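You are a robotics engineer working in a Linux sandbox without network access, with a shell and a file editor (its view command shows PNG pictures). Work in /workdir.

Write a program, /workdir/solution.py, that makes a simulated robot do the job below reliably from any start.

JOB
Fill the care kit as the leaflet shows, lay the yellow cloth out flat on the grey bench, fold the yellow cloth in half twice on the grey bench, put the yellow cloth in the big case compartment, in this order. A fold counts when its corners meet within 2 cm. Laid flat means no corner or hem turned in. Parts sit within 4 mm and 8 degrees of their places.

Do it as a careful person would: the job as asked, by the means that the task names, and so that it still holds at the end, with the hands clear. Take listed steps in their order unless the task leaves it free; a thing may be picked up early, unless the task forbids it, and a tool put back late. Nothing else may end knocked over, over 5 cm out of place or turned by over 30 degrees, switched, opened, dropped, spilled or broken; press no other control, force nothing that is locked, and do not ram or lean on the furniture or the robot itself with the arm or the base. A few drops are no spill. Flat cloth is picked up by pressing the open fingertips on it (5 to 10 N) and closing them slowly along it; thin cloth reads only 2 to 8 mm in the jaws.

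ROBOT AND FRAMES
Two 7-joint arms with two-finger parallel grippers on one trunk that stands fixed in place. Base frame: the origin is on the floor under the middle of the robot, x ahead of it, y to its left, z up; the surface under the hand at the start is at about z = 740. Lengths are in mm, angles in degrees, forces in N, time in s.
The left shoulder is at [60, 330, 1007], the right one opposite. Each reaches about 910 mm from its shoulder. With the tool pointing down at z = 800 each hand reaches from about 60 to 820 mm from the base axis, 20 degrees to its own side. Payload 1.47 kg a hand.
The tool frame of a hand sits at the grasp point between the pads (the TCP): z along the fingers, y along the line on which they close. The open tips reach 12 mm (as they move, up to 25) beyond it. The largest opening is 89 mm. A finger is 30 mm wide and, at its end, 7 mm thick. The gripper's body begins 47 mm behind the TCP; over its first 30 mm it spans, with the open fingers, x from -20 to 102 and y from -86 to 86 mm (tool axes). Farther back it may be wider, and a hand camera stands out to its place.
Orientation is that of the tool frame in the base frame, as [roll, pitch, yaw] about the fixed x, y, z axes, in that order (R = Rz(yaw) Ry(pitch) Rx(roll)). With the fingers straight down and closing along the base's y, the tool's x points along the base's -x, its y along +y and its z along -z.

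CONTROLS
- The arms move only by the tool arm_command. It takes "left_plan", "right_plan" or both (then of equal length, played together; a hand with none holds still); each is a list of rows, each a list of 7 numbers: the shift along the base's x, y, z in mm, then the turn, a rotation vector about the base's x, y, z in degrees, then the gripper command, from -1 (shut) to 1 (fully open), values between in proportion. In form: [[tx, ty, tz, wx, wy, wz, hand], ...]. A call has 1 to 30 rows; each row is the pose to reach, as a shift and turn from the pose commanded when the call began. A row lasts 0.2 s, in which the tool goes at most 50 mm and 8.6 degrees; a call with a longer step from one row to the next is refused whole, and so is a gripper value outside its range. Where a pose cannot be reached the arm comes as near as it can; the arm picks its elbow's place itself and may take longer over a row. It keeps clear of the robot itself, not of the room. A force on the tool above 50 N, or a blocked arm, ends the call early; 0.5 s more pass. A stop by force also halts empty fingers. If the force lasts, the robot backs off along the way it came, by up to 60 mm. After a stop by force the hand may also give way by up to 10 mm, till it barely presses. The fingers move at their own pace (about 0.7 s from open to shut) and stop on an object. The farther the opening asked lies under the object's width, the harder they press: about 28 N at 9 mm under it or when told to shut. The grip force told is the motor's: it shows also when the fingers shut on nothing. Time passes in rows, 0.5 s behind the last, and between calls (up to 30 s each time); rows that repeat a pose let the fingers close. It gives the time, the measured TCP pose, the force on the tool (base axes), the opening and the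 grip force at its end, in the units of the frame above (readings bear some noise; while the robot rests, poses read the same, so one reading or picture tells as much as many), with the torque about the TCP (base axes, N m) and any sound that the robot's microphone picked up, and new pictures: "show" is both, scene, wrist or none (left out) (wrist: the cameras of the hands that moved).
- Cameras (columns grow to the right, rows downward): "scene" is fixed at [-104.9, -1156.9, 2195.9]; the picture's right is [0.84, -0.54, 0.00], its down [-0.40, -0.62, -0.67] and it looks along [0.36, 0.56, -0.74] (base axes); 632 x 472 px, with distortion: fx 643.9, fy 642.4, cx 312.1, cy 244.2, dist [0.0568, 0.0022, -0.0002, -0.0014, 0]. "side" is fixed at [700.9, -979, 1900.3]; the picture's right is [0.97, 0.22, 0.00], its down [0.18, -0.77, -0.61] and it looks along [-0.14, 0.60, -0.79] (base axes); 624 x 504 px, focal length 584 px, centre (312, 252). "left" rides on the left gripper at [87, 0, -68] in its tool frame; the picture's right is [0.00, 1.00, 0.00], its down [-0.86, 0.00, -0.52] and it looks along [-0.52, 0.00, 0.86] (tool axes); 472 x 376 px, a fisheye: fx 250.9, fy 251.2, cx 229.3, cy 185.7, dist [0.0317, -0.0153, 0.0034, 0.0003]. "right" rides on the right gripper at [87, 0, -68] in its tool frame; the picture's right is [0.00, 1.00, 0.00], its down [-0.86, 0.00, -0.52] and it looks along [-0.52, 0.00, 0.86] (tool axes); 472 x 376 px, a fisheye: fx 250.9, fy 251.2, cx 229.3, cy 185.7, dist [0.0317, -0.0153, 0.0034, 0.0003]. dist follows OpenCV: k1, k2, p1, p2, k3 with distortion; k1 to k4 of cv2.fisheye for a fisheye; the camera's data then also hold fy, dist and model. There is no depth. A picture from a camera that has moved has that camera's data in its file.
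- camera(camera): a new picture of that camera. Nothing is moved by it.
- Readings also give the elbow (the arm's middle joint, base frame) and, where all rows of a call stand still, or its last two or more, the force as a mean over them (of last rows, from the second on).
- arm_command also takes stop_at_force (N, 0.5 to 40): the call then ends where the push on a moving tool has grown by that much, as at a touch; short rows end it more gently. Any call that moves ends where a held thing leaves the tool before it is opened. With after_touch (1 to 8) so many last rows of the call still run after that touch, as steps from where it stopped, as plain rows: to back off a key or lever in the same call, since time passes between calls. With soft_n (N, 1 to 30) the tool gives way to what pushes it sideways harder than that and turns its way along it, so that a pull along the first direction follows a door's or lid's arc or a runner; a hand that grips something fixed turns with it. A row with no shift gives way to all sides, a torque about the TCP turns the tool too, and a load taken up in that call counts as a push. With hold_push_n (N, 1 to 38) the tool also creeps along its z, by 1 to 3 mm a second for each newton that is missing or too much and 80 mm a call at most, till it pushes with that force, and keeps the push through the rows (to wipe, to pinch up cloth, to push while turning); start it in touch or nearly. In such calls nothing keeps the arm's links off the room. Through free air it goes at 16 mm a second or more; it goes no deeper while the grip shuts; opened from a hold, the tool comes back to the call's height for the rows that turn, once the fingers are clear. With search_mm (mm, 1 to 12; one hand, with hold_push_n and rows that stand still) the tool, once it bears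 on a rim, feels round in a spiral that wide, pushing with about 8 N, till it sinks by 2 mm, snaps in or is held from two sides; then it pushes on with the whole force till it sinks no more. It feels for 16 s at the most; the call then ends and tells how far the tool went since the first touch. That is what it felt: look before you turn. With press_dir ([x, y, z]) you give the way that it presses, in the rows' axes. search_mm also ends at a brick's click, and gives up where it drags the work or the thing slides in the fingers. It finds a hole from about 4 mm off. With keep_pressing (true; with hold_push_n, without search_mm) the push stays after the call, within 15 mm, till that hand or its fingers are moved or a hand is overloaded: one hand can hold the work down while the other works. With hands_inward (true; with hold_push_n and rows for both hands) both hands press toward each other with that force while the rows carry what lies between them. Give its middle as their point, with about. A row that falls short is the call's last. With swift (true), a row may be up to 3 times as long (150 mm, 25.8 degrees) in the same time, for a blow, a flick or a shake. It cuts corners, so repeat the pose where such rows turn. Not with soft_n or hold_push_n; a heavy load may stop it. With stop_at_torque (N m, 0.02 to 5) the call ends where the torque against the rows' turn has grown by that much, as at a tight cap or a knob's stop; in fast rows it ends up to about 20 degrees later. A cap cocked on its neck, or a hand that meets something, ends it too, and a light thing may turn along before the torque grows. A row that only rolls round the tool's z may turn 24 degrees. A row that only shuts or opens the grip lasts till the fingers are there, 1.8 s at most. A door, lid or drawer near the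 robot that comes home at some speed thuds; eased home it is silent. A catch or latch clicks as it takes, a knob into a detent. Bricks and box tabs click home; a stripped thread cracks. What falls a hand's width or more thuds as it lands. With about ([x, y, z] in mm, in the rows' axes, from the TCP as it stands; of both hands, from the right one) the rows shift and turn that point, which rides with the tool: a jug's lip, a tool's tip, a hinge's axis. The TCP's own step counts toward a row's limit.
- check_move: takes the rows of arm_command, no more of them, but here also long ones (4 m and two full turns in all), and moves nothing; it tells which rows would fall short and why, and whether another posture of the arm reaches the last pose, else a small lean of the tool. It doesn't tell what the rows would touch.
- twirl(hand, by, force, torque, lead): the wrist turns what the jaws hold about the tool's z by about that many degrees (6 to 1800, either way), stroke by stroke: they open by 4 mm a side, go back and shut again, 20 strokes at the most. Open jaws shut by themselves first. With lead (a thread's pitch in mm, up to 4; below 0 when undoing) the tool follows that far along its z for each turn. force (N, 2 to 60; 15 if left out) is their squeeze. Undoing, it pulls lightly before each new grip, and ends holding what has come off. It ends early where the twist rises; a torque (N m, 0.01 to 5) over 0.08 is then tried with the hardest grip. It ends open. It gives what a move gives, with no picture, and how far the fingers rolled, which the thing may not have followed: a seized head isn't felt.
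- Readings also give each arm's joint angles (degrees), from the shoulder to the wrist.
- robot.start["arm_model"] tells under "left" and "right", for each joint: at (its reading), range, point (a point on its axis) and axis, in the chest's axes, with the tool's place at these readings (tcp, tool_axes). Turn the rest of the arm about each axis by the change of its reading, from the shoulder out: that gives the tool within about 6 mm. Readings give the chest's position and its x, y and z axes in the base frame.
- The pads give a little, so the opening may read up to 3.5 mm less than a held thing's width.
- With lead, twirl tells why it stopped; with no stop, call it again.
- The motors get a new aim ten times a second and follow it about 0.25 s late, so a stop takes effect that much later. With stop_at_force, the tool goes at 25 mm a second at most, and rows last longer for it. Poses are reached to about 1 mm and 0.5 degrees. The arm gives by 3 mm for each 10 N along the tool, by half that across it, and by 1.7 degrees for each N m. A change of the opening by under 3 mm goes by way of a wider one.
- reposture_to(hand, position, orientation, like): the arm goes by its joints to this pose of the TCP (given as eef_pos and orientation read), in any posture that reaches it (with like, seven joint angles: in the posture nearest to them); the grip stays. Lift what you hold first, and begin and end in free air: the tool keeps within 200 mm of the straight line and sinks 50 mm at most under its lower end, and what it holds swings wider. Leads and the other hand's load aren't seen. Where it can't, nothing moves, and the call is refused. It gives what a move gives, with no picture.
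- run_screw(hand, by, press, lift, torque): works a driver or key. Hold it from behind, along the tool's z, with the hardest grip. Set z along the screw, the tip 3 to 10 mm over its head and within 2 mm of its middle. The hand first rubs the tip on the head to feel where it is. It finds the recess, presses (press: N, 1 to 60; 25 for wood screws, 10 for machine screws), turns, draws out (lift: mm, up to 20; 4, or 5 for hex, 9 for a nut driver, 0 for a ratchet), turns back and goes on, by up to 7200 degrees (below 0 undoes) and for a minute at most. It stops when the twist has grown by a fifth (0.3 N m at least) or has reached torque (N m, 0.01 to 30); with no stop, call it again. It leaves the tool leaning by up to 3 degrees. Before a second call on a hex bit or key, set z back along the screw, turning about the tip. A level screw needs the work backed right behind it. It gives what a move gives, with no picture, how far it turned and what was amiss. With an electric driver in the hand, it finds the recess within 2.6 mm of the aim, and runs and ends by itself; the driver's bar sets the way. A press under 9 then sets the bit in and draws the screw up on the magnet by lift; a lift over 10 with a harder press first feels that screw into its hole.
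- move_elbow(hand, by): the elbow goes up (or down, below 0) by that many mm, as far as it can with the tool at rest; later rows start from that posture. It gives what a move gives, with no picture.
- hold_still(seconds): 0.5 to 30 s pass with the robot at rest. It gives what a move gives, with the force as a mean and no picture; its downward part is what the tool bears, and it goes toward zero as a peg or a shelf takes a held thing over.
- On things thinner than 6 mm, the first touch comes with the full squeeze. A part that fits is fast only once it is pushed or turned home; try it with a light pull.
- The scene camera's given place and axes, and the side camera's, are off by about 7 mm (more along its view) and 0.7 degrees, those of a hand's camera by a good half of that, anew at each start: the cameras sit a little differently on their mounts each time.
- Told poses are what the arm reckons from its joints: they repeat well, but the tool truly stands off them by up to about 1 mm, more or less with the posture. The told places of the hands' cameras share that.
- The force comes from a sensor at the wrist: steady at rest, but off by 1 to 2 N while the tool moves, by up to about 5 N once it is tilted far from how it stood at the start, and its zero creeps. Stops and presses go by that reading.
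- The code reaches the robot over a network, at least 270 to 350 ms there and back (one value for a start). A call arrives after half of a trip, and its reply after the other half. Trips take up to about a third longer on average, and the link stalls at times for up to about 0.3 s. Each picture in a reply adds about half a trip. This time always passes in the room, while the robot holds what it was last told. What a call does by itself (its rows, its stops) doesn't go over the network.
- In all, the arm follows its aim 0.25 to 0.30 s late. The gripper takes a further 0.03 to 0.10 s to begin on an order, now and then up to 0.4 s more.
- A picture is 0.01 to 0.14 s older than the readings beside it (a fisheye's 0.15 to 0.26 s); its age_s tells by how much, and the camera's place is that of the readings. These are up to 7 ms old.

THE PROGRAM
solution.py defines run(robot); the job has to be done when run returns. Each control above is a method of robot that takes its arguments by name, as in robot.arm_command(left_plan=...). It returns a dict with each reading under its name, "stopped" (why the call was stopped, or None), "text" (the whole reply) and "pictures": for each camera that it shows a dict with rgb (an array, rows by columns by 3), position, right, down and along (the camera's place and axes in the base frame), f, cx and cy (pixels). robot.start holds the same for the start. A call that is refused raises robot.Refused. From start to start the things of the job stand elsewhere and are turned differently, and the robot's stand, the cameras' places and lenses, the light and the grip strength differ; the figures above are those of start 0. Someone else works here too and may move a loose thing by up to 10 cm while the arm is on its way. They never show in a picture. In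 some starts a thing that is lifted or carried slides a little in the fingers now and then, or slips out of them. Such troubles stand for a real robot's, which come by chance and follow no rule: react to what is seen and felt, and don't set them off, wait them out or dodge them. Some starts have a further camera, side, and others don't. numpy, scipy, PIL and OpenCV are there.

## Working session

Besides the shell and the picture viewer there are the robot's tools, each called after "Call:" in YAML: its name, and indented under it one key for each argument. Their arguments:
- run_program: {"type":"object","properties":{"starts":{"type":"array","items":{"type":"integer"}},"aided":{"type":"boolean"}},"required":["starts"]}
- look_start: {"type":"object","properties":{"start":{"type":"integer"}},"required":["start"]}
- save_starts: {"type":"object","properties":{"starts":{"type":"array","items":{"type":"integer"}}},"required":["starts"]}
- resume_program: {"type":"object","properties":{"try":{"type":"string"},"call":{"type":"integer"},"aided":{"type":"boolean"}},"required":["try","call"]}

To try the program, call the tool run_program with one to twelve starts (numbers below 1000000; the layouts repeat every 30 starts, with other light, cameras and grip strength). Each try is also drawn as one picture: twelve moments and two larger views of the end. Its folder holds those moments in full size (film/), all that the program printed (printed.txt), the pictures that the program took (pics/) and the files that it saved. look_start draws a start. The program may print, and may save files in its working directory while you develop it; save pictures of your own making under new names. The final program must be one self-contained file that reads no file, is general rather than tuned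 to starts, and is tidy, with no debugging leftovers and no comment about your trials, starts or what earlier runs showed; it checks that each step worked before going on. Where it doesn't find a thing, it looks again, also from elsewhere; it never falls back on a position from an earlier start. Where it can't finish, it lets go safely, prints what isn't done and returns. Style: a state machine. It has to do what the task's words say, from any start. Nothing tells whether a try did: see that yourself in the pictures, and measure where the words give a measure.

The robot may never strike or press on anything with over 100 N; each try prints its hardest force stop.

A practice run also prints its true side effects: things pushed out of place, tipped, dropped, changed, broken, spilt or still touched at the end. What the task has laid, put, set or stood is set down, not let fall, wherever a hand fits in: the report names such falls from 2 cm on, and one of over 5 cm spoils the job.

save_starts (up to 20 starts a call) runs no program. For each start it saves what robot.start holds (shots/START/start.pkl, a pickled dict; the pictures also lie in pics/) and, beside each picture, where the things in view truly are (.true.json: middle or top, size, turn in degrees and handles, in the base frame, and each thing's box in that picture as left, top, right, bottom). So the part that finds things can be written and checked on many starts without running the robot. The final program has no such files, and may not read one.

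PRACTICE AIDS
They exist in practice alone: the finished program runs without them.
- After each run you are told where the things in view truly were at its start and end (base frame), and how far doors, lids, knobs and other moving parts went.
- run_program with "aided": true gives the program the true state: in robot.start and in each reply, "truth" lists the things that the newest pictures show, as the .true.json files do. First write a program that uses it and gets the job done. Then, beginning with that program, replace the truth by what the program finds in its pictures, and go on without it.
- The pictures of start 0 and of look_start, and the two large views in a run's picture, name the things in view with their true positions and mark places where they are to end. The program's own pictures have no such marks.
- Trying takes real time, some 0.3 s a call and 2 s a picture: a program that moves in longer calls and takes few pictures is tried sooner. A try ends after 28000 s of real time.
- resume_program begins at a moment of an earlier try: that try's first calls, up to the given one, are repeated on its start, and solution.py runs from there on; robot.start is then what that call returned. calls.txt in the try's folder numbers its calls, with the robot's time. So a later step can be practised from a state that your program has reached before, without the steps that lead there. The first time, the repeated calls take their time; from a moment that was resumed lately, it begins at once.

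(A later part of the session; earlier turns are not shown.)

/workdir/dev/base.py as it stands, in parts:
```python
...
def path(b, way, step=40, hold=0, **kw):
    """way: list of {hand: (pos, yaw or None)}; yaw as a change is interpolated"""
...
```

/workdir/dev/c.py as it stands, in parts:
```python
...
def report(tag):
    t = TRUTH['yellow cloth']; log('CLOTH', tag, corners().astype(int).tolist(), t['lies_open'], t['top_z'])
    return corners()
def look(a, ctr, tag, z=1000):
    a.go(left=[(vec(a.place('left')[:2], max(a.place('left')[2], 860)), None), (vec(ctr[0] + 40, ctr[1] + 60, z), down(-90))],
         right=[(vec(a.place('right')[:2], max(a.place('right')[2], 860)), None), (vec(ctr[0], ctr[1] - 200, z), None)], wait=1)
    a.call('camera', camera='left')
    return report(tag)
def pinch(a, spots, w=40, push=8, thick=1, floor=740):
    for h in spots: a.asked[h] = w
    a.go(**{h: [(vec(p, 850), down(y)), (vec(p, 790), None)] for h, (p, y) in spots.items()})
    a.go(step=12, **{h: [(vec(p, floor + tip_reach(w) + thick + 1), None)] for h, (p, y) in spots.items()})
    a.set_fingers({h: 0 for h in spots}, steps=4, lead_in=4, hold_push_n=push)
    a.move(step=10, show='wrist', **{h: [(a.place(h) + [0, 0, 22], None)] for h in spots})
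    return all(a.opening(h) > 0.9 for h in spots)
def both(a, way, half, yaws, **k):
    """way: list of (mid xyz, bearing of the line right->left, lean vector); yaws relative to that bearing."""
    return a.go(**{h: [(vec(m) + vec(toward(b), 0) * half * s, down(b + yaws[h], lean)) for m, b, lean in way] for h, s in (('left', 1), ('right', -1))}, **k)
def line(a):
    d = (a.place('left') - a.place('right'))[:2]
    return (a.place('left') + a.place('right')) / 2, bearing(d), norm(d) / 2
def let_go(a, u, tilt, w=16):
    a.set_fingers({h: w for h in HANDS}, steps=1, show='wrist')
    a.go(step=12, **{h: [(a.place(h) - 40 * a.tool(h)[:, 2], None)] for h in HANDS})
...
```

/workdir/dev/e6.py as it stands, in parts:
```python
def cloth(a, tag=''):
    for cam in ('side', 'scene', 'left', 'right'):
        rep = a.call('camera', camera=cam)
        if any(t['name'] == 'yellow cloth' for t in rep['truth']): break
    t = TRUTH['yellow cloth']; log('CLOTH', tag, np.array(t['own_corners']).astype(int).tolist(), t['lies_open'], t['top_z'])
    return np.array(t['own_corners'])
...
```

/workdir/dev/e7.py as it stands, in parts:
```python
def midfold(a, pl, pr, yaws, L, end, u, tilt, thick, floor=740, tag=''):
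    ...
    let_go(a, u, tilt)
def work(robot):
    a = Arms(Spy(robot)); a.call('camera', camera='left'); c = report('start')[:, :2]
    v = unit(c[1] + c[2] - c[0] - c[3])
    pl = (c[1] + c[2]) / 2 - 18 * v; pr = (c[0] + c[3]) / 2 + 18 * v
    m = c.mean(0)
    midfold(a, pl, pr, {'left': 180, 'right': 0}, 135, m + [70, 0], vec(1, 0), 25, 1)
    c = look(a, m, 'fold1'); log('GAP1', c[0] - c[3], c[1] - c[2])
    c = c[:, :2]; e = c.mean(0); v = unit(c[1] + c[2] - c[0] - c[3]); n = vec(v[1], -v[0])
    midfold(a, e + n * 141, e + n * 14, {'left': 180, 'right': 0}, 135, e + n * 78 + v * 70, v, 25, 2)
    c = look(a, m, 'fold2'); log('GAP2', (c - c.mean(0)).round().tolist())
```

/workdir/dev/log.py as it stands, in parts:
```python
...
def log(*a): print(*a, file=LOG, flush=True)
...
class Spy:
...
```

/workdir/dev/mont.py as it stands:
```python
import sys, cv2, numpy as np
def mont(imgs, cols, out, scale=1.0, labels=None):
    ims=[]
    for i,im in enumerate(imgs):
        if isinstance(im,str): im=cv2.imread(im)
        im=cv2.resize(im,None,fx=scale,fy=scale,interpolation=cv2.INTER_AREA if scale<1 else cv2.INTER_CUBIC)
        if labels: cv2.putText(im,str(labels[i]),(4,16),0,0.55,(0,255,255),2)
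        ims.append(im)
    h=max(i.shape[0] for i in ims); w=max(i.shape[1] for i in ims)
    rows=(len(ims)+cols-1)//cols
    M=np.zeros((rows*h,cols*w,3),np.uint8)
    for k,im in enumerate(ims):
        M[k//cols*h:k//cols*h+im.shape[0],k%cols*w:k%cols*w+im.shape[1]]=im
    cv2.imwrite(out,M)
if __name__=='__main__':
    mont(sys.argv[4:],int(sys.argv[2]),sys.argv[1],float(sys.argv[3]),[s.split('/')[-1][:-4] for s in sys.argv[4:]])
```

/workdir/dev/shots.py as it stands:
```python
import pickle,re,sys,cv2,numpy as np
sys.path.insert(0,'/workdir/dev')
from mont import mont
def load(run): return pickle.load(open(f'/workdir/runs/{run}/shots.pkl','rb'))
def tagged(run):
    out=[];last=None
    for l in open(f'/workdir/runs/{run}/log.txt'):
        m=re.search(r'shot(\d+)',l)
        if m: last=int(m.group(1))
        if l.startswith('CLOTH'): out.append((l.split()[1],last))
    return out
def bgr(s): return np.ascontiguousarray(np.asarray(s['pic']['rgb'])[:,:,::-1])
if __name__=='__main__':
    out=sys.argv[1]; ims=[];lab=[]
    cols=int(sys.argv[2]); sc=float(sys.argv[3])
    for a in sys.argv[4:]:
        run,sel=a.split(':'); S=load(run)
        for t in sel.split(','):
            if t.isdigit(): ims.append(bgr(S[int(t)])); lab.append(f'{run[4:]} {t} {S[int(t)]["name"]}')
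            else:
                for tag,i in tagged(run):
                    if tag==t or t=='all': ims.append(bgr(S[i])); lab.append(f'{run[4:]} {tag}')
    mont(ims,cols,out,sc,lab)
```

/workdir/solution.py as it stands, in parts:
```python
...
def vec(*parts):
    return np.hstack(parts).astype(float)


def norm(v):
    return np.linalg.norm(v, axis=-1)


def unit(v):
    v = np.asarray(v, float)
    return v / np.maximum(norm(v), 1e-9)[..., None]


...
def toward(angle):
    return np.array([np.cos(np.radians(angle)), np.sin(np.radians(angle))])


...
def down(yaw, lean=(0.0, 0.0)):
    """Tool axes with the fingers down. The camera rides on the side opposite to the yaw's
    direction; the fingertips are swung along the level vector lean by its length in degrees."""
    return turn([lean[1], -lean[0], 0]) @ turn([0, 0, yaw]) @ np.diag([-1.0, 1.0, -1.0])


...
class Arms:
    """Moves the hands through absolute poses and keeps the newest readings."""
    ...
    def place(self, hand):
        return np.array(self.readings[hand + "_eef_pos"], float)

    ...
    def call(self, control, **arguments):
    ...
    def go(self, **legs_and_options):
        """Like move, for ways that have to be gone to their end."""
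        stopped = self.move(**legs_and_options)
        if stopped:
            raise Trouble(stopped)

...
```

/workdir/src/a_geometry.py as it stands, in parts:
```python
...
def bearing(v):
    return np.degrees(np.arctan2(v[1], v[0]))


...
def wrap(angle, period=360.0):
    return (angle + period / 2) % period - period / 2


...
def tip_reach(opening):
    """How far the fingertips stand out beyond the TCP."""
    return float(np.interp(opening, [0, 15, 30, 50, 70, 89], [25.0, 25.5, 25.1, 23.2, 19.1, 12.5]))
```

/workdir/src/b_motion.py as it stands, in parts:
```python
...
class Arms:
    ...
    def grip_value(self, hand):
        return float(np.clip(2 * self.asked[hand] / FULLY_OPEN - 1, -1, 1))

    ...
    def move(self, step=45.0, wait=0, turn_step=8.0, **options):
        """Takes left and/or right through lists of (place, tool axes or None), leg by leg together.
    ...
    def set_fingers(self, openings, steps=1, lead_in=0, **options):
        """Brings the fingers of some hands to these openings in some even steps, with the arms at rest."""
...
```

```bash
cd /workdir; cut -c1-330 runs/009_start3/log.txt; python3 dev/shots.py v/a.png 4 0.9 009_start3:1,2,3,4,5,6,7,8,9
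```

```text
  #1 [None r2] camera left shot1 
CLOTH start [[243, -36, 741], [241, 277, 744], [542, 283, 750], [547, -13, 753]] 0.93 757.0
  #2 [79.8 r8] arm_com   L [414.7, 221.6, 916.5] y158 j7 -4 w40.0 F[-0.3, 0.1, 0.2] R [391.9, -84.9, 916.2] y178 j7 36 w40.0 F[0.2, 0.1, -0.2] 
  #3 [84.1 r8] arm_com   L [391.6, 262.1, 790.5] y-89 j7 103 w40.0 F[-0.1, 0.2, 0.2] R [394.9, -6.3, 790.6] y91 j7 140 w40.0 F[0.4, 0.4, 0.4] 
  #4 [85.6 r4] arm_com   L [392.0, 261.9, 765.6] y-89 j7 102 w40.0 F[-0.3, 0.4, 1.3] R [395.0, -6.7, 766.1] y91 j7 141 w40.0 F[0.3, 0.1, 0.2] 
  #5 [94.3 r48] arm_com   L [393.4, 261.6, 766.1] y-89 j7 103 w2.4 F[-0.5, 0.1, 8.8] R [396.2, -5.5, 766.0] y91 j7 142 w2.0 F[-0.1, -1.2, 8.1] 
  #6 [95.8 r13] arm_com  shot3 L [391.2, 262.4, 784.5] y-89 j7 103 w2.4 F[-0.2, 0.0, -0.3] R [394.2, -7.0, 783.5] y91 j7 140 w2.0 F[0.2, -0.1, -0.3] 
  #7 [98.4 r19] arm_com  shot6 L [391.5, 262.1, 915.1] y-89 j7 104 w2.4 F[-0.2, -0.1, -0.3] R [394.5, -6.5, 915.4] y91 j7 134 w2.0 F[0.2, 0.1, -0.3] 
  #8 [101.5 r17] arm_com   L [283.7, 263.0, 914.1] y-90 j7 108 w2.4 F[0.3, 0.2, -0.3] R [283.9, -8.0, 914.0] y90 j7 140 w2.0 F[0.5, 0.1, 0.1] 
  #9 [105.5 r27] arm_com   L [462.8, 261.9, 770.5] y-90 j7 93 w2.4 F[-0.4, -0.3, 0.0] R [462.6, -5.9, 770.7] y90 j7 122 w2.0 F[0.0, 0.1, 0.7] 
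  #10 [106.9 r11] arm_com  shot8 L [462.9, 261.9, 770.6] y-90 j7 93 w16.3 F[-0.4, -0.6, 0.2] R [462.4, -6.0, 770.6] y90 j7 122 w16.0 F[0.1, -0.2, 0.4] 
  #11 [109.0 r11] arm_com   L [479.8, 261.9, 806.8] y-90 j7 93 w16.3 F[-0.2, 0.0, 0.1] R [479.6, -6.3, 807.0] y90 j7 122 w16.0 F[0.1, 0.0, 0.5] 
  #12 [111.3 r3] arm_com   L [432.6, 187.7, 999.9] y-90 j7 111 w16.3 F[0.0, 0.4, 0.0] R [393.0, -72.7, 1000.2] y90 j7 120 w16.0 F[0.4, 0.3, 1.0] 
  #13 [None r3] camera left shot9 
CLOTH fold1 [[310, -32, 741], [313, 279, 747], [311, 286, 741], [311, -26, 741]] 0.51 753.0
GAP1 [-1. -6.  0.] [ 2. -7.  6.]
  #14 [117.1 r7] arm_com   L [441.6, 157.1, 911.9] y-145 j7 58 w40.5 F[-14.4, 17.4, 6.6] R [364.1, 34.1, 905.8] y-114 j7 -21 w40.0 F[14.8, -16.9, -6.3] 
TROUBLE the right hand fell short
```

View /workdir/v/a.png

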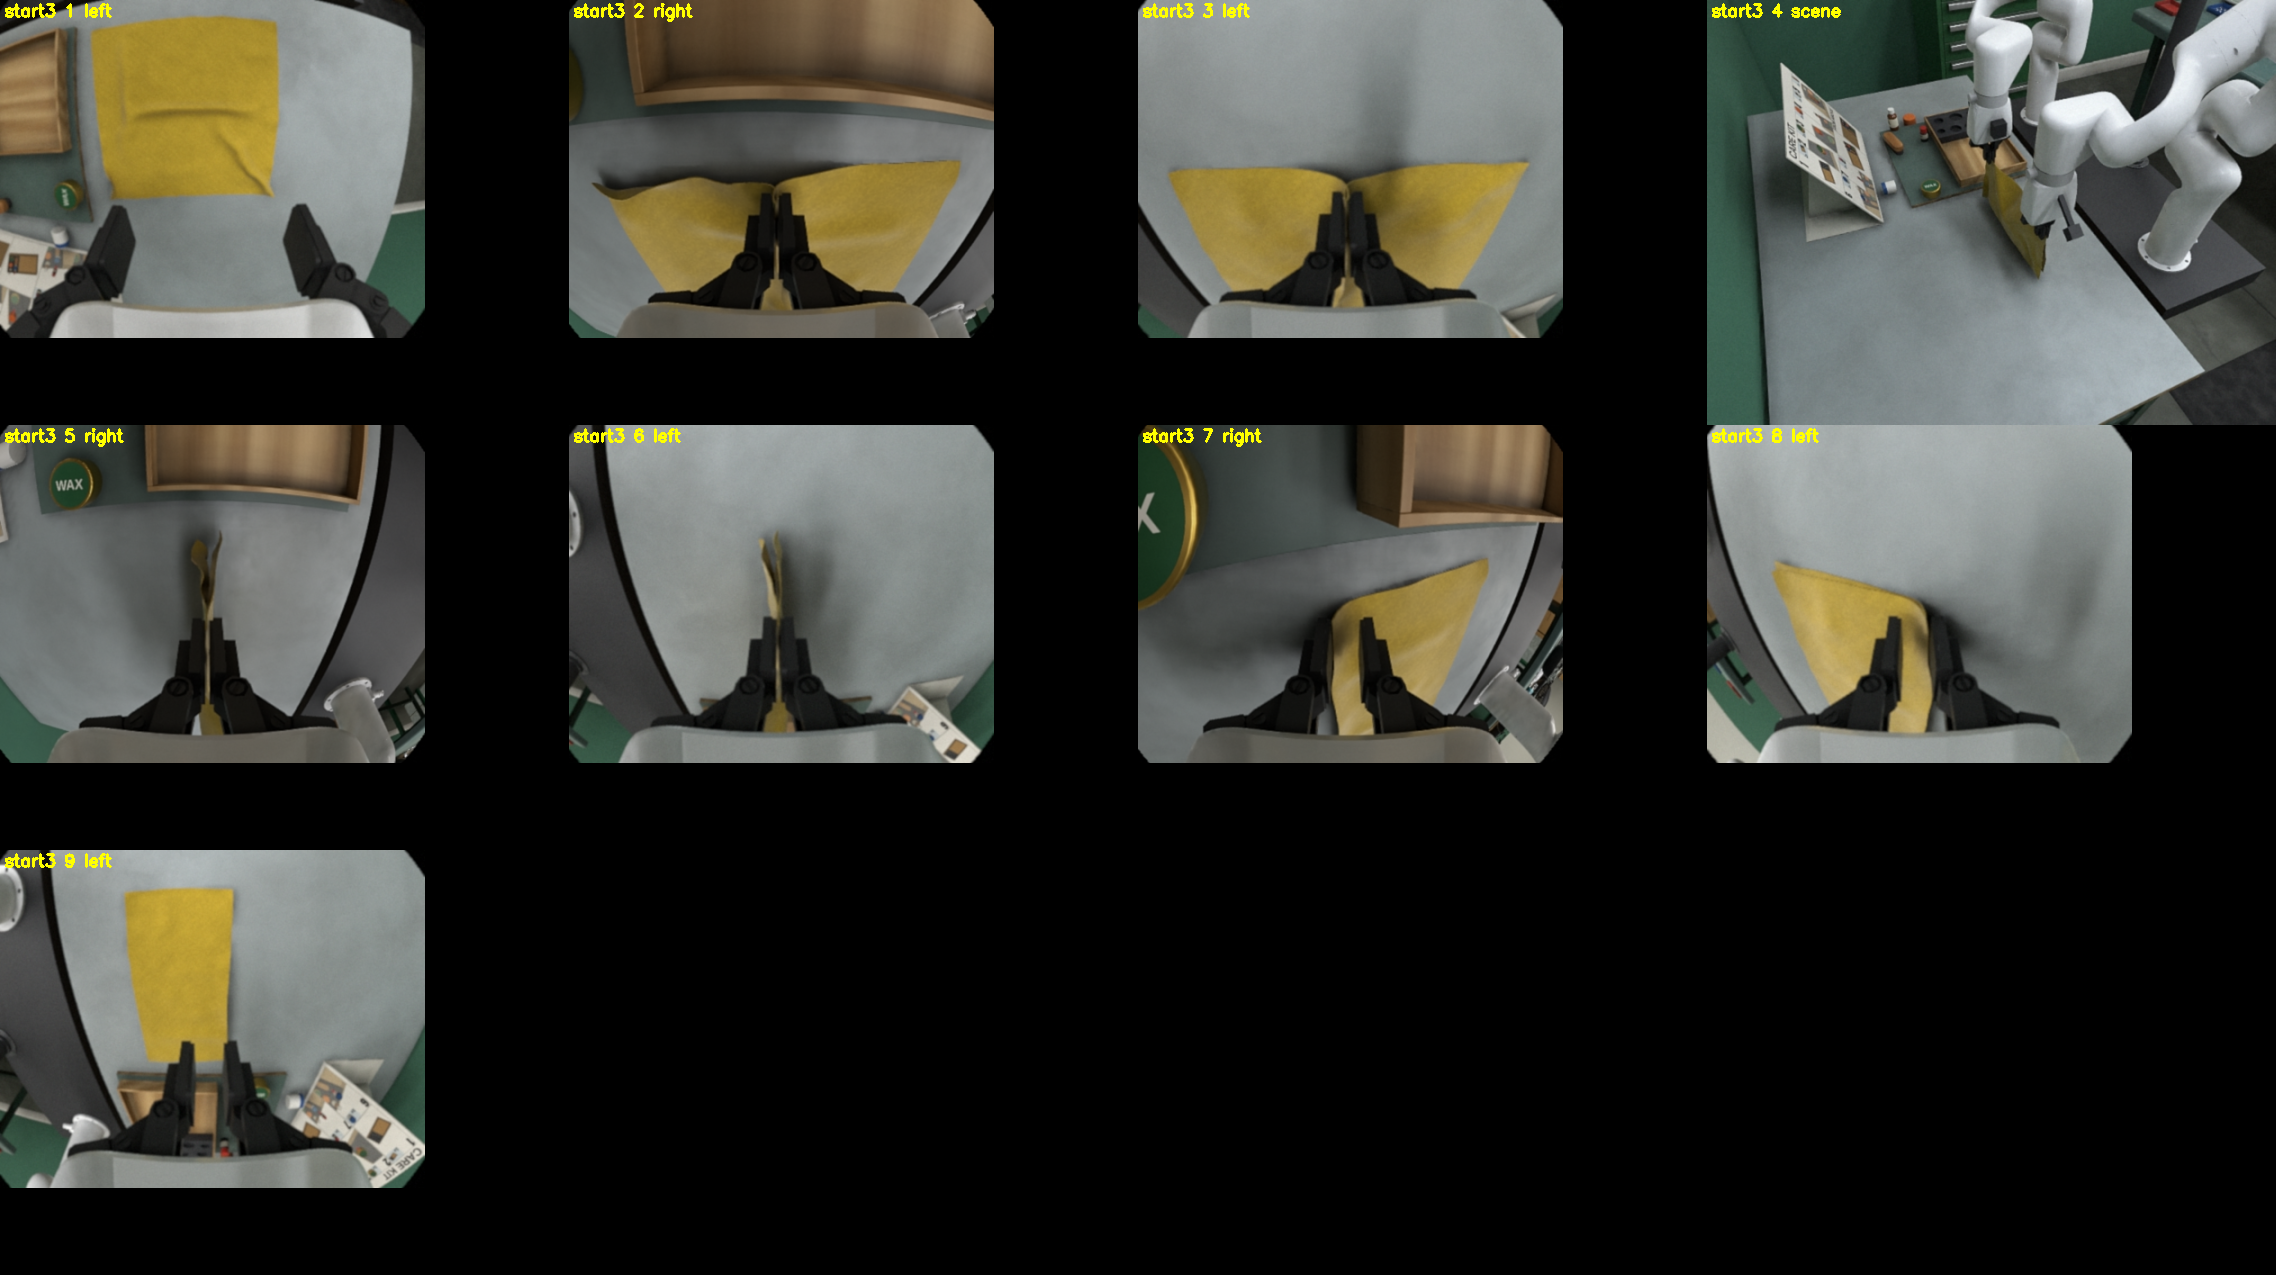

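```bash
cd /workdir; python3 - <<'E'
s=open('dev/c.py').read()
s=s.replace('''    a.go(**{h: [(vec(p, 850), down(y)), (vec(p, 790), None)] for h, (p, y) in spots.items()})
''','''    m = np.mean([p for p, y in spots.values()], axis=0)
    side = {'left': 1, 'right': -1}
    if len(spots) == 2:
        a.go(**{h: [(vec(m[0], m[1] + 170 * side[h], 900), None), (vec(m[0], m[1] + 170 * side[h], 900), down(y)), (vec(m + unit(p - m) * max(130, norm(p - m)), 880), None)] for h, (p, y) in spots.items()})
    a.go(**{h: [(vec(p, 850), down(y)), (vec(p, 790), None)] for h, (p, y) in spots.items()})
''')
s=s.replace('''    a.go(left=[(vec(a.place('left')[:2], max(a.place('left')[2], 860)), None), (vec(ctr[0] + 40, ctr[1] + 60, z), down(-90))],
         right=[(vec(a.place('right')[:2], max(a.place('right')[2], 860)), None), (vec(ctr[0], ctr[1] - 200, z), None)], wait=1)
''','''    m, b, half = line(a); a.asked['left'] = 88.8 if half > 120 else a.asked['left']
    out = {'left': m[:2] + toward(b) * max(half, 130), 'right': m[:2] - toward(b) * max(half, 130)}
    a.go(left=[(vec(a.place('left')[:2], max(a.place('left')[2], 860)), None), (vec(out['left'], 900), None), (vec(ctr[0], ctr[1] + 60, z), None), (vec(ctr[0], ctr[1] + 60, z), down(-90))],
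         right=[(vec(a.place('right')[:2], max(a.place('right')[2], 860)), None), (vec(out['right'], 900), None), (vec(ctr[0], ctr[1] - 260, z), None), (vec(ctr[0], ctr[1] - 260, z), None)], wait=1)
''')
open('dev/c.py','w').write(s)
s=open('dev/e7.py').read()
i=s.index('def work')
s=s[:i]+'''def work(robot):
    a = Arms(Spy(robot)); a.call('camera', camera='left'); c = report('start')
    m = c.mean(0)[:2] + [75, 0]
    c = c[:, :2]; e = c.mean(0); v = unit(c[1] + c[2] - c[0] - c[3]); n = vec(v[1], -v[0])
    midfold(a, e + n * 142, e + n * 15, {'left': 180, 'right': 0}, 137, e + n * 78 + v * 70, v, 25, 2)
    c = look(a, m, 'fold2'); log('GAP2', (c - c.mean(0)).round().tolist())
'''
open('dev/e7.py','w').write(s)
E
cat > mk <<'E'
#!/bin/sh
cat src/a_*.py src/b_*.py dev/log.py dev/c.py dev/$1.py > solution.py
E
chmod +x mk; ./mk e7; tail -3 runs/009_start3/calls.txt
```

```text
36 111.3 s arm_command
37 111.6 s camera
38 117.1 s arm_command
```

Call:
resume_program:
  try: "runs/009_start3"
  call: 37
  aided: true

```text
start 3: the program ran to its end; ended at 159 s after 14 calls; force stops 0; side effects: none; picture: runs/010_start3/film.png
truly, at the start (base frame, mm): wax tin middle [533.0, -95.0, 765.0], turned 174.0 degrees; round sponge middle [491.0, -457.0, 755.0], turned -22.0 degrees; oil bottle middle [550.0, -432.0, 790.0], turned 93.0 degrees; grease tub middle [639.0, -154.0, 758.0], turned -89.0 degrees; paint bottle middle [477.0, -335.0, 777.0], turned 71.0 degrees; saddle brush middle [576.0, -334.0, 768.0], turned 103.0 degrees; yellow cloth middle [539.0, 314.0, 758.0], its own corners [[412.0, 306.0, 742.0], [515.0, 314.0, 741.0], [658.0, 398.0, 741.0], [546.0, 247.0, 741.0]], 25% lying open; grey bench top [585.0, -50.0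, 740.0], turned -90.0 degrees; big case compartment top [343.0, -187.0, 757.0], turned -90.0 degrees; care kit work board middle [415.0, -250.0, 746.0], turned -90.0 degrees; care kit case middle [343.0, -250.0, 767.0], turned -90.0 degrees; care kit leaflet middle [766.0, -254.0, 873.0], turned -94.0 degrees
truly, at the end (base frame, mm): wax tin middle [533.0, -95.0, 765.0], turned 174.0 degrees; round sponge middle [491.0, -457.0, 755.0], turned -22.0 degrees; oil bottle middle [550.0, -432.0, 790.0], turned 93.0 degrees; grease tub middle [639.0, -154.0, 758.0], turned -89.0 degrees; paint bottle middle [477.0, -335.0, 777.0], turned 71.0 degrees; saddle brush middle [576.0, -334.0, 768.0], turned 103.0 degrees; yellow cloth middle [409.0, 110.0, 754.0], its own corners [[322.0, 41.0, 741.0], [327.0, 109.0, 741.0], [364.0, 130.0, 758.0], [379.0, 17.0, 741.0]], 28% lying open; grey bench top [585.0, -50.0, 740.0], turned -90.0 degrees; big case compartment top [343.0, -187.0, 757.0], turned -90.0 degrees; care kit work board middle [415.0, -250.0, 746.0], turned -90.0 degrees; care kit case middle [343.0, -250.0, 767.0], turned -90.0 degrees; care kit leaflet middle [766.0, -254.0, 873.0], turned -94.0 degrees
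```

```bash
cd /workdir; cut -c1-300 runs/010_start3/log.txt; python3 dev/shots.py v/a.png 4 0.75 010_start3:2,3,4,5,6,7,8,9
```

```text
  #1 [None r2] camera left shot1 
CLOTH start [[310, -32, 741], [313, 279, 747], [311, 286, 741], [311, -26, 741]] 0.51 753.0
  #2 [118.4 r9] arm_com   L [390.0, 296.6, 900.1] y-144 j7 49 w40.5 F[0.0, 0.3, -0.1] R [389.8, -43.6, 899.9] y-109 j7 -34 w40.0 F[0.2, 0.0, 0.4] 
  #3 [123.4 r8] arm_com   L [519.2, 124.9, 879.6] y180 j7 20 w40.5 F[0.3, 0.4, -0.1] R [258.4, 126.8, 879.9] y-0 j7 -103 w40.0 F[0.2, 0.2, 0.0] 
  #4 [126.8 r4] arm_com   L [452.9, 127.1, 789.9] y180 j7 59 w40.5 F[-0.5, 0.3, 0.2] R [327.3, 126.8, 790.5] y-0 j7 -102 w40.0 F[0.1, 0.1, 0.8] 
  #5 [128.0 r4] arm_com   L [453.9, 125.9, 767.6] y180 j7 62 w40.5 F[0.1, 0.4, -0.2] R [326.0, 127.1, 766.6] y-0 j7 -101 w40.0 F[0.4, 0.1, 1.2] 
  #6 [136.3 r58] arm_com   L [454.8, 125.2, 766.4] y180 j7 62 w2.0 F[0.7, 0.7, 6.5] R [326.9, 128.0, 766.7] y-0 j7 -100 w2.4 F[0.4, 0.3, 6.7] 
  #7 [137.8 r13] arm_com  shot3 L [453.3, 125.7, 785.4] y180 j7 60 w2.0 F[-0.2, 0.2, -0.3] R [325.7, 126.8, 783.8] y-1 j7 -102 w2.4 F[0.2, 0.0, 0.0] 
  #8 [140.2 r16] arm_com  shot6 L [453.3, 126.0, 917.2] y179 j7 51 w2.0 F[0.2, 0.5, -0.3] R [325.7, 126.5, 917.8] y-0 j7 -110 w2.4 F[0.0, 0.0, -0.3] 
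  #9 [143.2 r15] arm_com   L [452.4, 14.5, 916.1] y180 j7 61 w2.0 F[0.1, 0.4, 0.0] R [325.2, 14.9, 916.2] y0 j7 -130 w2.4 F[0.3, 0.3, 0.0] 
  #10 [147.7 r31] arm_com   L [453.6, 195.5, 772.7] y180 j7 51 w2.0 F[-0.2, 0.0, 0.4] R [326.0, 196.5, 772.4] y-0 j7 -100 w2.4 F[0.7, -0.1, -0.3] 
  #11 [149.3 r9] arm_com  shot8 L [453.8, 195.3, 772.7] y180 j7 51 w16.0 F[0.0, 0.2, 0.3] R [325.7, 196.9, 772.6] y-0 j7 -100 w16.3 F[0.6, 0.0, 0.1] 
  #12 [151.3 r7] arm_com   L [454.5, 212.2, 808.9] y180 j7 51 w16.0 F[0.0, 0.0, -0.2] R [326.3, 212.9, 808.7] y-0 j7 -102 w16.3 F[0.9, -0.1, -0.1] 
  #13 [158.0 r9] arm_com   L [385.8, 187.0, 1000.1] y-90 j7 140 w16.0 F[0.1, 0.4, -0.1] R [385.4, -132.5, 1000.1] y-0 j7 -135 w16.3 F[0.7, -0.1, 0.1] 
  #14 [None r3] camera left shot9 
CLOTH fold2 [[322, 41, 741], [327, 109, 741], [364, 130, 758], [379, 17, 741]] 0.28 779.0
GAP2 [[-26.0, -33.0, -4.0], [-21.0, 35.0, -4.0], [16.0, 56.0, 13.0], [31.0, -57.0, -4.0]]
```

View /workdir/v/a.png

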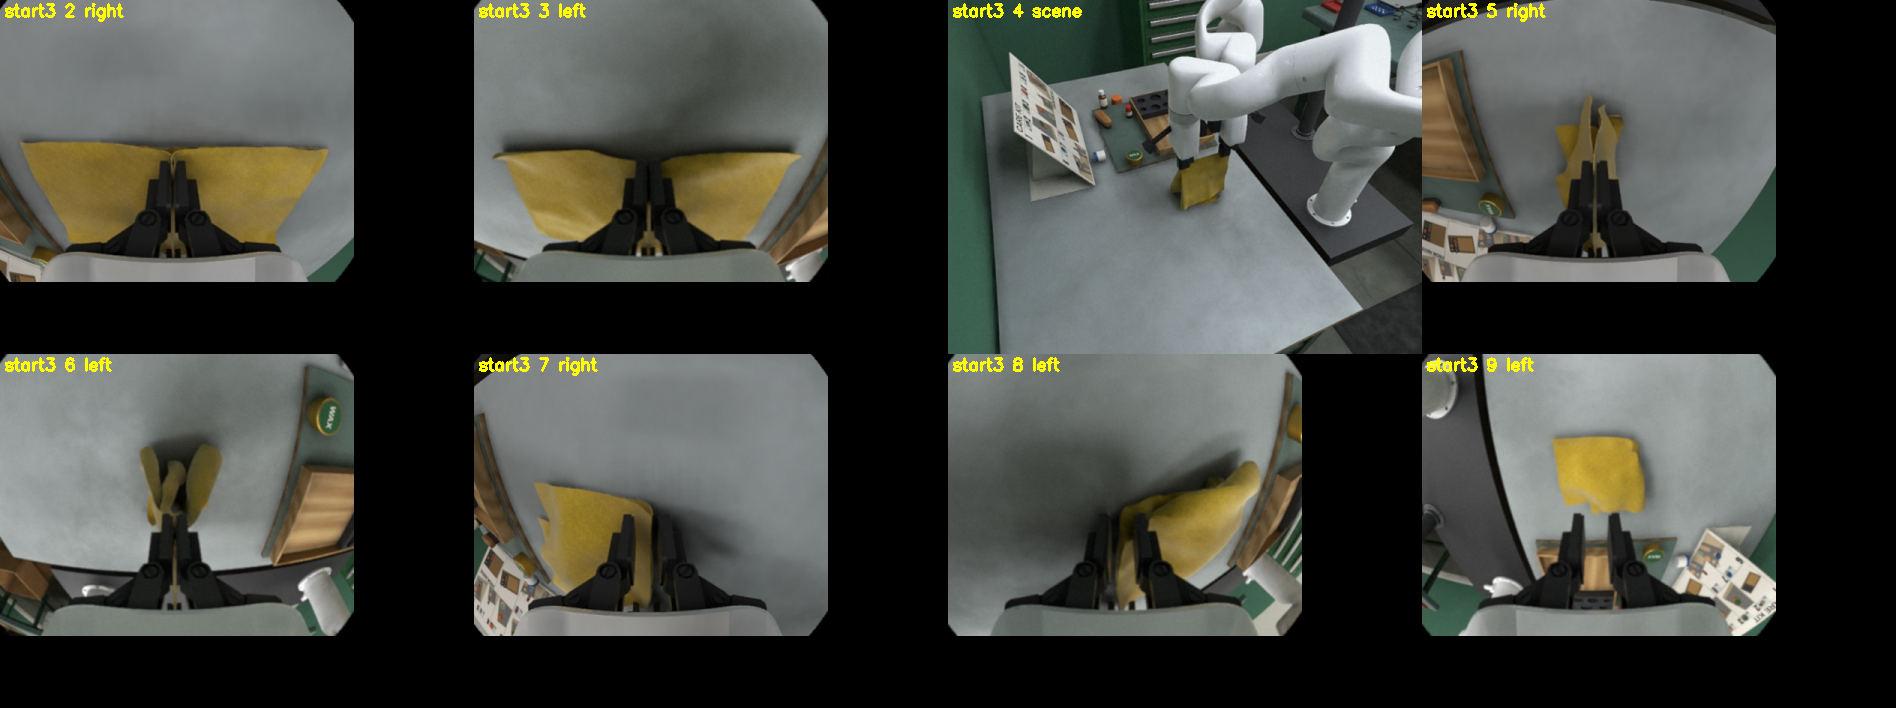

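```bash
cd /workdir; python3 - <<'E'
import sys; sys.path.insert(0,'dev')
from shots import *
A=load('009_start3');B=load('010_start3')
ims=[bgr(s)[130:330,130:330] for s in (A[2],A[3],A[5],B[2],B[3],B[5],B[6],B[7])]
mont(ims,4,'v/a.png',2.2,['1 R','1 L','1 R hang','2 R','2 L','2 R hang','2 L hang','2 R laid'])
E
```

```text
(no output)
```

View /workdir/v/a.png

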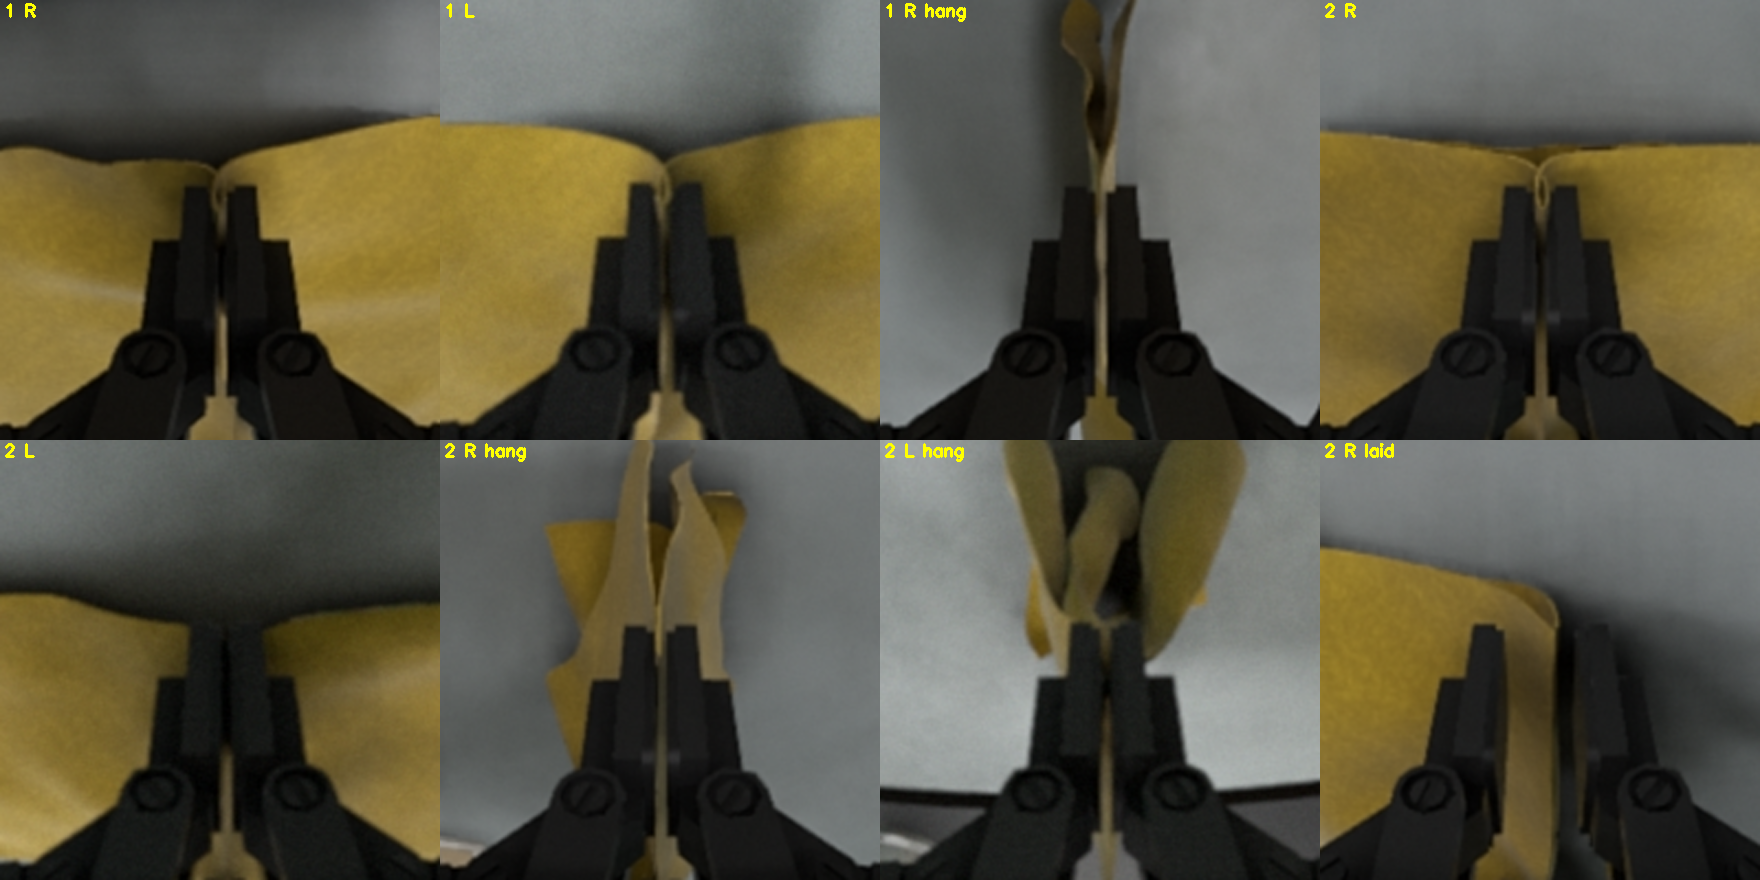

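```bash
cd /workdir; cat > dev/e8.py <<'E'
def trial(a, h, p, yaw, w, push, thick=2):
    log('TRIAL', w, push)
    a.asked[h] = w
    a.go(**{h: [(vec(p, 800), down(yaw))]})
    a.go(step=12, **{h: [(vec(p, 740 + tip_reach(w) + thick + 1), None)]})
    a.set_fingers({h: w * 0.6}, steps=3, lead_in=4, hold_push_n=push, show='wrist')
    a.set_fingers({h: 0}, steps=3, hold_push_n=push)
    a.move(step=10, show='wrist', **{h: [(vec(p, 800), None)]})
    a.move(step=10, **{h: [(vec(p, 765), None)]})
    a.set_fingers({h: w}, steps=4, lead_in=3, hold_push_n=5)
    a.move(step=15, **{h: [(vec(p, 800), None)]})
def work(robot):
    a = Arms(Spy(robot)); a.call('camera', camera='left'); c = report('start')
    a.go(left=[(vec(400, 420, 1000), None)], right=[(vec(330, -50, 900), None)])
    for y, w, push in [(30, 40, 20), (110, 70, 8), (210, 70, 20), (30, 40, 4)]:
        trial(a, 'right', vec(329, y), 0, w, push)
    a.go(right=[(vec(380, 120, 950), None)], show='wrist'); report('end')
E
./mk e8
```

```text
(no output)
```

Call:
resume_program:
  try: "runs/009_start3"
  call: 37
  aided: true

```text
start 3: the program ran to its end; ended at 200 s after 36 calls; force stops 0; side effects: none; picture: runs/011_start3/film.png
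truly, at the start (base frame, mm): wax tin middle [533.0, -95.0, 765.0], turned 174.0 degrees; round sponge middle [491.0, -457.0, 755.0], turned -22.0 degrees; oil bottle middle [550.0, -432.0, 790.0], turned 93.0 degrees; grease tub middle [639.0, -154.0, 758.0], turned -89.0 degrees; paint bottle middle [477.0, -335.0, 777.0], turned 71.0 degrees; saddle brush middle [576.0, -334.0, 768.0], turned 103.0 degrees; yellow cloth middle [539.0, 314.0, 758.0], its own corners [[412.0, 306.0, 742.0], [515.0, 314.0, 741.0], [658.0, 398.0, 741.0], [546.0, 247.0, 741.0]], 25% lying open; grey bench top [585.0, -50.0, 740.0], turned -90.0 degrees; big case compartment top [343.0, -187.0, 757.0], turned -90.0 degrees; care kit work board middle [415.0, -250.0, 746.0], turned -90.0 degrees; care kit case middle [343.0, -250.0, 767.0], turned -90.0 degrees; care kit leaflet middle [766.0, -254.0, 873.0], turned -94.0 degrees
truly, at the end (base frame, mm): wax tin middle [533.0, -95.0, 765.0], turned 174.0 degrees; round sponge middle [491.0, -457.0, 755.0], turned -22.0 degrees; oil bottle middle [550.0, -432.0, 790.0], turned 93.0 degrees; grease tub middle [639.0, -154.0, 758.0], turned -89.0 degrees; paint bottle middle [477.0, -335.0, 777.0], turned 71.0 degrees; saddle brush middle [576.0, -334.0, 768.0], turned 103.0 degrees; yellow cloth middle [372.0, 114.0, 745.0], its own corners [[305.0, -31.0, 741.0], [280.0, 231.0, 749.0], [289.0, 250.0, 741.0], [306.0, -27.0, 741.0]], 46% lying open; grey bench top [585.0, -50.0, 740.0], turned -90.0 degrees; big case compartment top [343.0, -187.0, 757.0], turned -90.0 degrees; care kit work board middle [415.0, -250.0, 746.0], turned -90.0 degrees
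```

```bash
cd /workdir; grep -E "TRIAL|shot|TROUBLE" runs/011_start3/log.txt | cut -c1-200; python3 - <<'E'
import sys; sys.path.insert(0,'dev')
from shots import *
A=load('011_start3')
ims=[bgr(s)[110:300,110:350] for s in A[2:10]]
mont(ims[0::2]+ims[1::2],4,'v/a.png',1.8,['40/20','70/8','70/20','40/4']*2)
E
```

```text
  #1 [None r2] camera left shot1 
TRIAL 40 20
  #6 [128.3 r17] arm_com  shot2 R [331.1, 33.7, 767.0] y-0 j7 -108 w23.6 F[-0.7, -1.9, 20.7] 
  #8 [132.5 r10] arm_com  shot3 R [326.1, 25.2, 789.9] y-0 j7 -112 w2.0 F[0.0, 0.2, 0.1] 
TRIAL 70 8
  #14 [145.7 r18] arm_com  shot4 R [330.2, 112.4, 765.8] y0 j7 -101 w41.7 F[1.5, 0.7, 8.3] 
  #16 [154.6 r13] arm_com  shot5 R [327.6, 109.7, 796.4] y0 j7 -103 w4.4 F[0.4, 0.3, 0.1] 
TRIAL 70 20
  #22 [168.7 r15] arm_com  shot6 R [330.2, 217.9, 763.6] y0 j7 -97 w44.0 F[0.1, 2.8, 19.8] 
  #24 [174.0 r11] arm_com  shot7 R [326.6, 203.1, 783.3] y-0 j7 -98 w7.7 F[0.4, 0.2, 0.0] 
TRIAL 40 4
  #30 [186.9 r13] arm_com  shot8 R [329.2, 31.5, 767.3] y0 j7 -107 w23.1 F[1.2, 0.0, 4.4] 
  #32 [190.8 r8] arm_com  shot9 R [328.7, 29.8, 799.1] y0 j7 -112 w2.0 F[0.4, 0.3, 0.1] 
  #36 [199.4 r3] arm_com  shot10 R [381.0, 120.1, 950.9] y0 j7 -114 w39.6 F[0.8, 0.4, 0.0] 
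```

View /workdir/v/a.png

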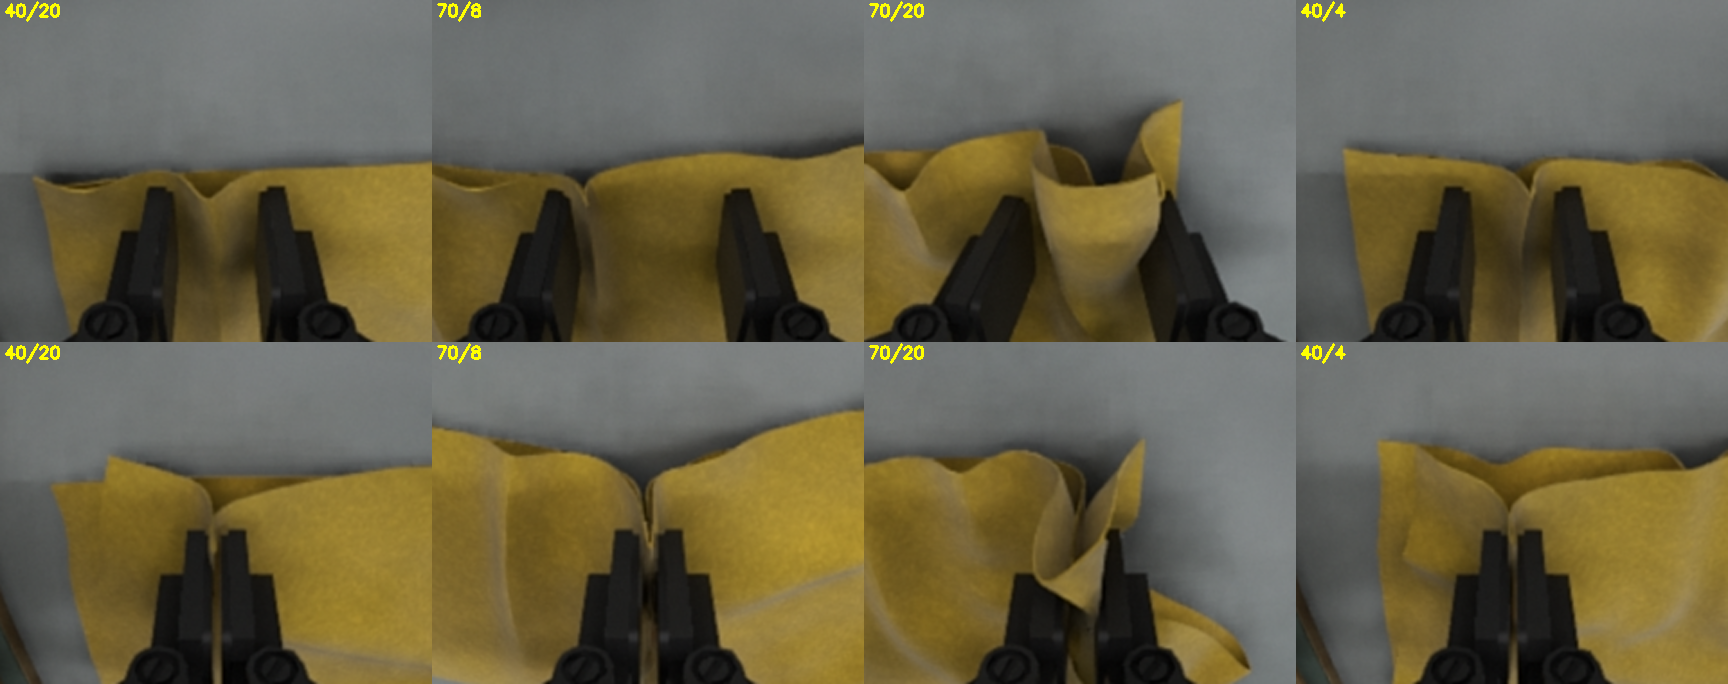

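```bash
cd /workdir; cat > dev/e9.py <<'E'
def lay(a, yaws, L, end, u, tilt, thick, floor=740, clear=15):
    m, b, half = line(a)
    top = floor + 25 + L
    both(a, [(vec(m[:2], top + clear), b, (0, 0))], half, yaws, step=25, show='both')
    b2 = b + wrap(bearing(u) + 90 - b, 180)
    s = end - u * (L + (25 if floor == 740 else 12))
    both(a, [(vec(s - u * 15, top + clear), b2, (0, 0))], half, yaws, step=25, wait=3)
    both(a, [(vec(s - u * 15, top + 8), b2, (0, 0)), (vec(s, top - 12), b2, (0, 0)), (vec(s + u * (L - 20), floor + 50), b2, -u * tilt * 0.8), (vec(end, floor + 25 + 3 + 2 * thick), b2, -u * tilt)], half, yaws, step=18, wait=1)
    let_go(a, u, tilt, w=16 + 2 * thick)
def edge_pinch(a, spots, u, w, d, thick=4, push=6):
    """spots: points on the folded edge; u points out of the cloth."""
    for h in spots: a.asked[h] = w
    mid = {h: p - u * (d - w / 2) for h, (p, y) in spots.items()}
    m = np.mean(list(mid.values()), axis=0)
    a.go(**{h: [(vec(m + unit(mid[h] - m) * 130, 900), None), (vec(m + unit(mid[h] - m) * 130, 900), down(y)), (vec(mid[h], 850), None), (vec(mid[h], 790), None)] for h, (p, y) in spots.items()})
    a.go(step=12, **{h: [(vec(mid[h], 740 + tip_reach(w) + thick + 1), None)] for h in spots})
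    plans = {h + '_plan': [[0] * 6 + [a.grip_value(h)]] * 4 + [[*map(float, -u * (w - k) / 2), 0, 0, 0, 0, 2 * k / 88.8 - 1] for k in np.linspace(w, 0, 13)[1:]] for h in spots}
    for h in spots: a.asked[h] = 0; plans[h + '_plan'].append(plans[h + '_plan'][-1])
    a.call('arm_command', hold_push_n=push, show='wrist', **plans)
    a.move(step=10, show='wrist', **{h: [(a.place(h) + [0, 0, 22], None)] for h in spots})
def work(robot):
    a = Arms(Spy(robot)); a.call('camera', camera='left'); c = report('start')
    m = c.mean(0)[:2] + [75, 0]; yaws = {'left': 180, 'right': 0}
    c = c[:, :2]; e = c.mean(0); v = unit(c[1] + c[2] - c[0] - c[3]); n = vec(v[1], -v[0])
    b = bearing(n)
    pinch(a, {'left': (e + n * 142, b + 180), 'right': (e + n * 15, b)}, w=70, thick=2)
    lay(a, yaws, 121, e + n * 78 + v * 60, v, 25, 2)
    c = look(a, m, 'fold2'); log('GAP2', (c - c.mean(0)).round().tolist())
    k = c.mean(0)[:2] + v * 152
    edge_pinch(a, {'left': (k + n * 142, b + 180), 'right': (k + n * 15, b)}, v, 60, 45)
    lay(a, yaws, 111, vec(343, -187 + 33), vec(0, 1), 25, 4, floor=757, clear=45)
    c = look(a, (343, -187), 'case'); log('GAP3', (c - c.mean(0)).round().tolist())
E
./mk e9
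```

```text
(no output)
```

Call:
resume_program:
  try: "runs/009_start3"
  call: 37
  aided: true

```text
start 3: the program ran to its end; ended at 181 s after 20 calls; force stops 0; side effects: care cloth is still touched; picture: runs/012_start3/film.png
truly, at the start (base frame, mm): wax tin middle [533.0, -95.0, 765.0], turned 174.0 degrees; round sponge middle [491.0, -457.0, 755.0], turned -22.0 degrees; oil bottle middle [550.0, -432.0, 790.0], turned 93.0 degrees; grease tub middle [639.0, -154.0, 758.0], turned -89.0 degrees; paint bottle middle [477.0, -335.0, 777.0], turned 71.0 degrees; saddle brush middle [576.0, -334.0, 768.0], turned 103.0 degrees; yellow cloth middle [539.0, 314.0, 758.0], its own corners [[412.0, 306.0, 742.0], [515.0, 314.0, 741.0], [658.0, 398.0, 741.0], [546.0, 247.0, 741.0]], 25% lying open; grey bench top [585.0, -50.0, 740.0], turned -90.0 degrees; big case compartment top [343.0, -187.0, 757.0], turned -90.0 degrees; care kit work board middle [415.0, -250.0, 746.0], turned -90.0 degrees; care kit case middle [343.0, -250.0, 767.0], turned -90.0 degrees; care kit leaflet middle [766.0, -254.0, 873.0], turned -94.0 degrees
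truly, at the end (base frame, mm): wax tin middle [533.0, -95.0, 765.0], turned 174.0 degrees; round sponge middle [491.0, -457.0, 755.0], turned -22.0 degrees; oil bottle middle [550.0, -432.0, 790.0], turned 93.0 degrees; grease tub middle [639.0, -154.0, 758.0], turned -89.0 degrees; paint bottle middle [477.0, -335.0, 777.0], turned 71.0 degrees; saddle brush middle [576.0, -334.0, 768.0], turned 103.0 degrees; yellow cloth middle [336.0, -289.0, 866.0], its own corners [[254.0, -309.0, 807.0], [286.0, -279.0, 786.0], [269.0, -293.0, 783.0], [270.0, -296.0, 788.0]], 7% lying open; grey bench top [585.0, -50.0, 740.0], turned -90.0 degrees; big case compartment top [343.0, -187.0, 757.0], turned -90.0 degrees; care kit case middle [343.0, -250.0, 767.0], turned -90.0 degrees; care kit work board middle [415.0, -250.0, 746.0], turned -90.0 degrees; care kit leaflet middle [766.0, -254.0, 873.0], turned -94.0 degrees
```

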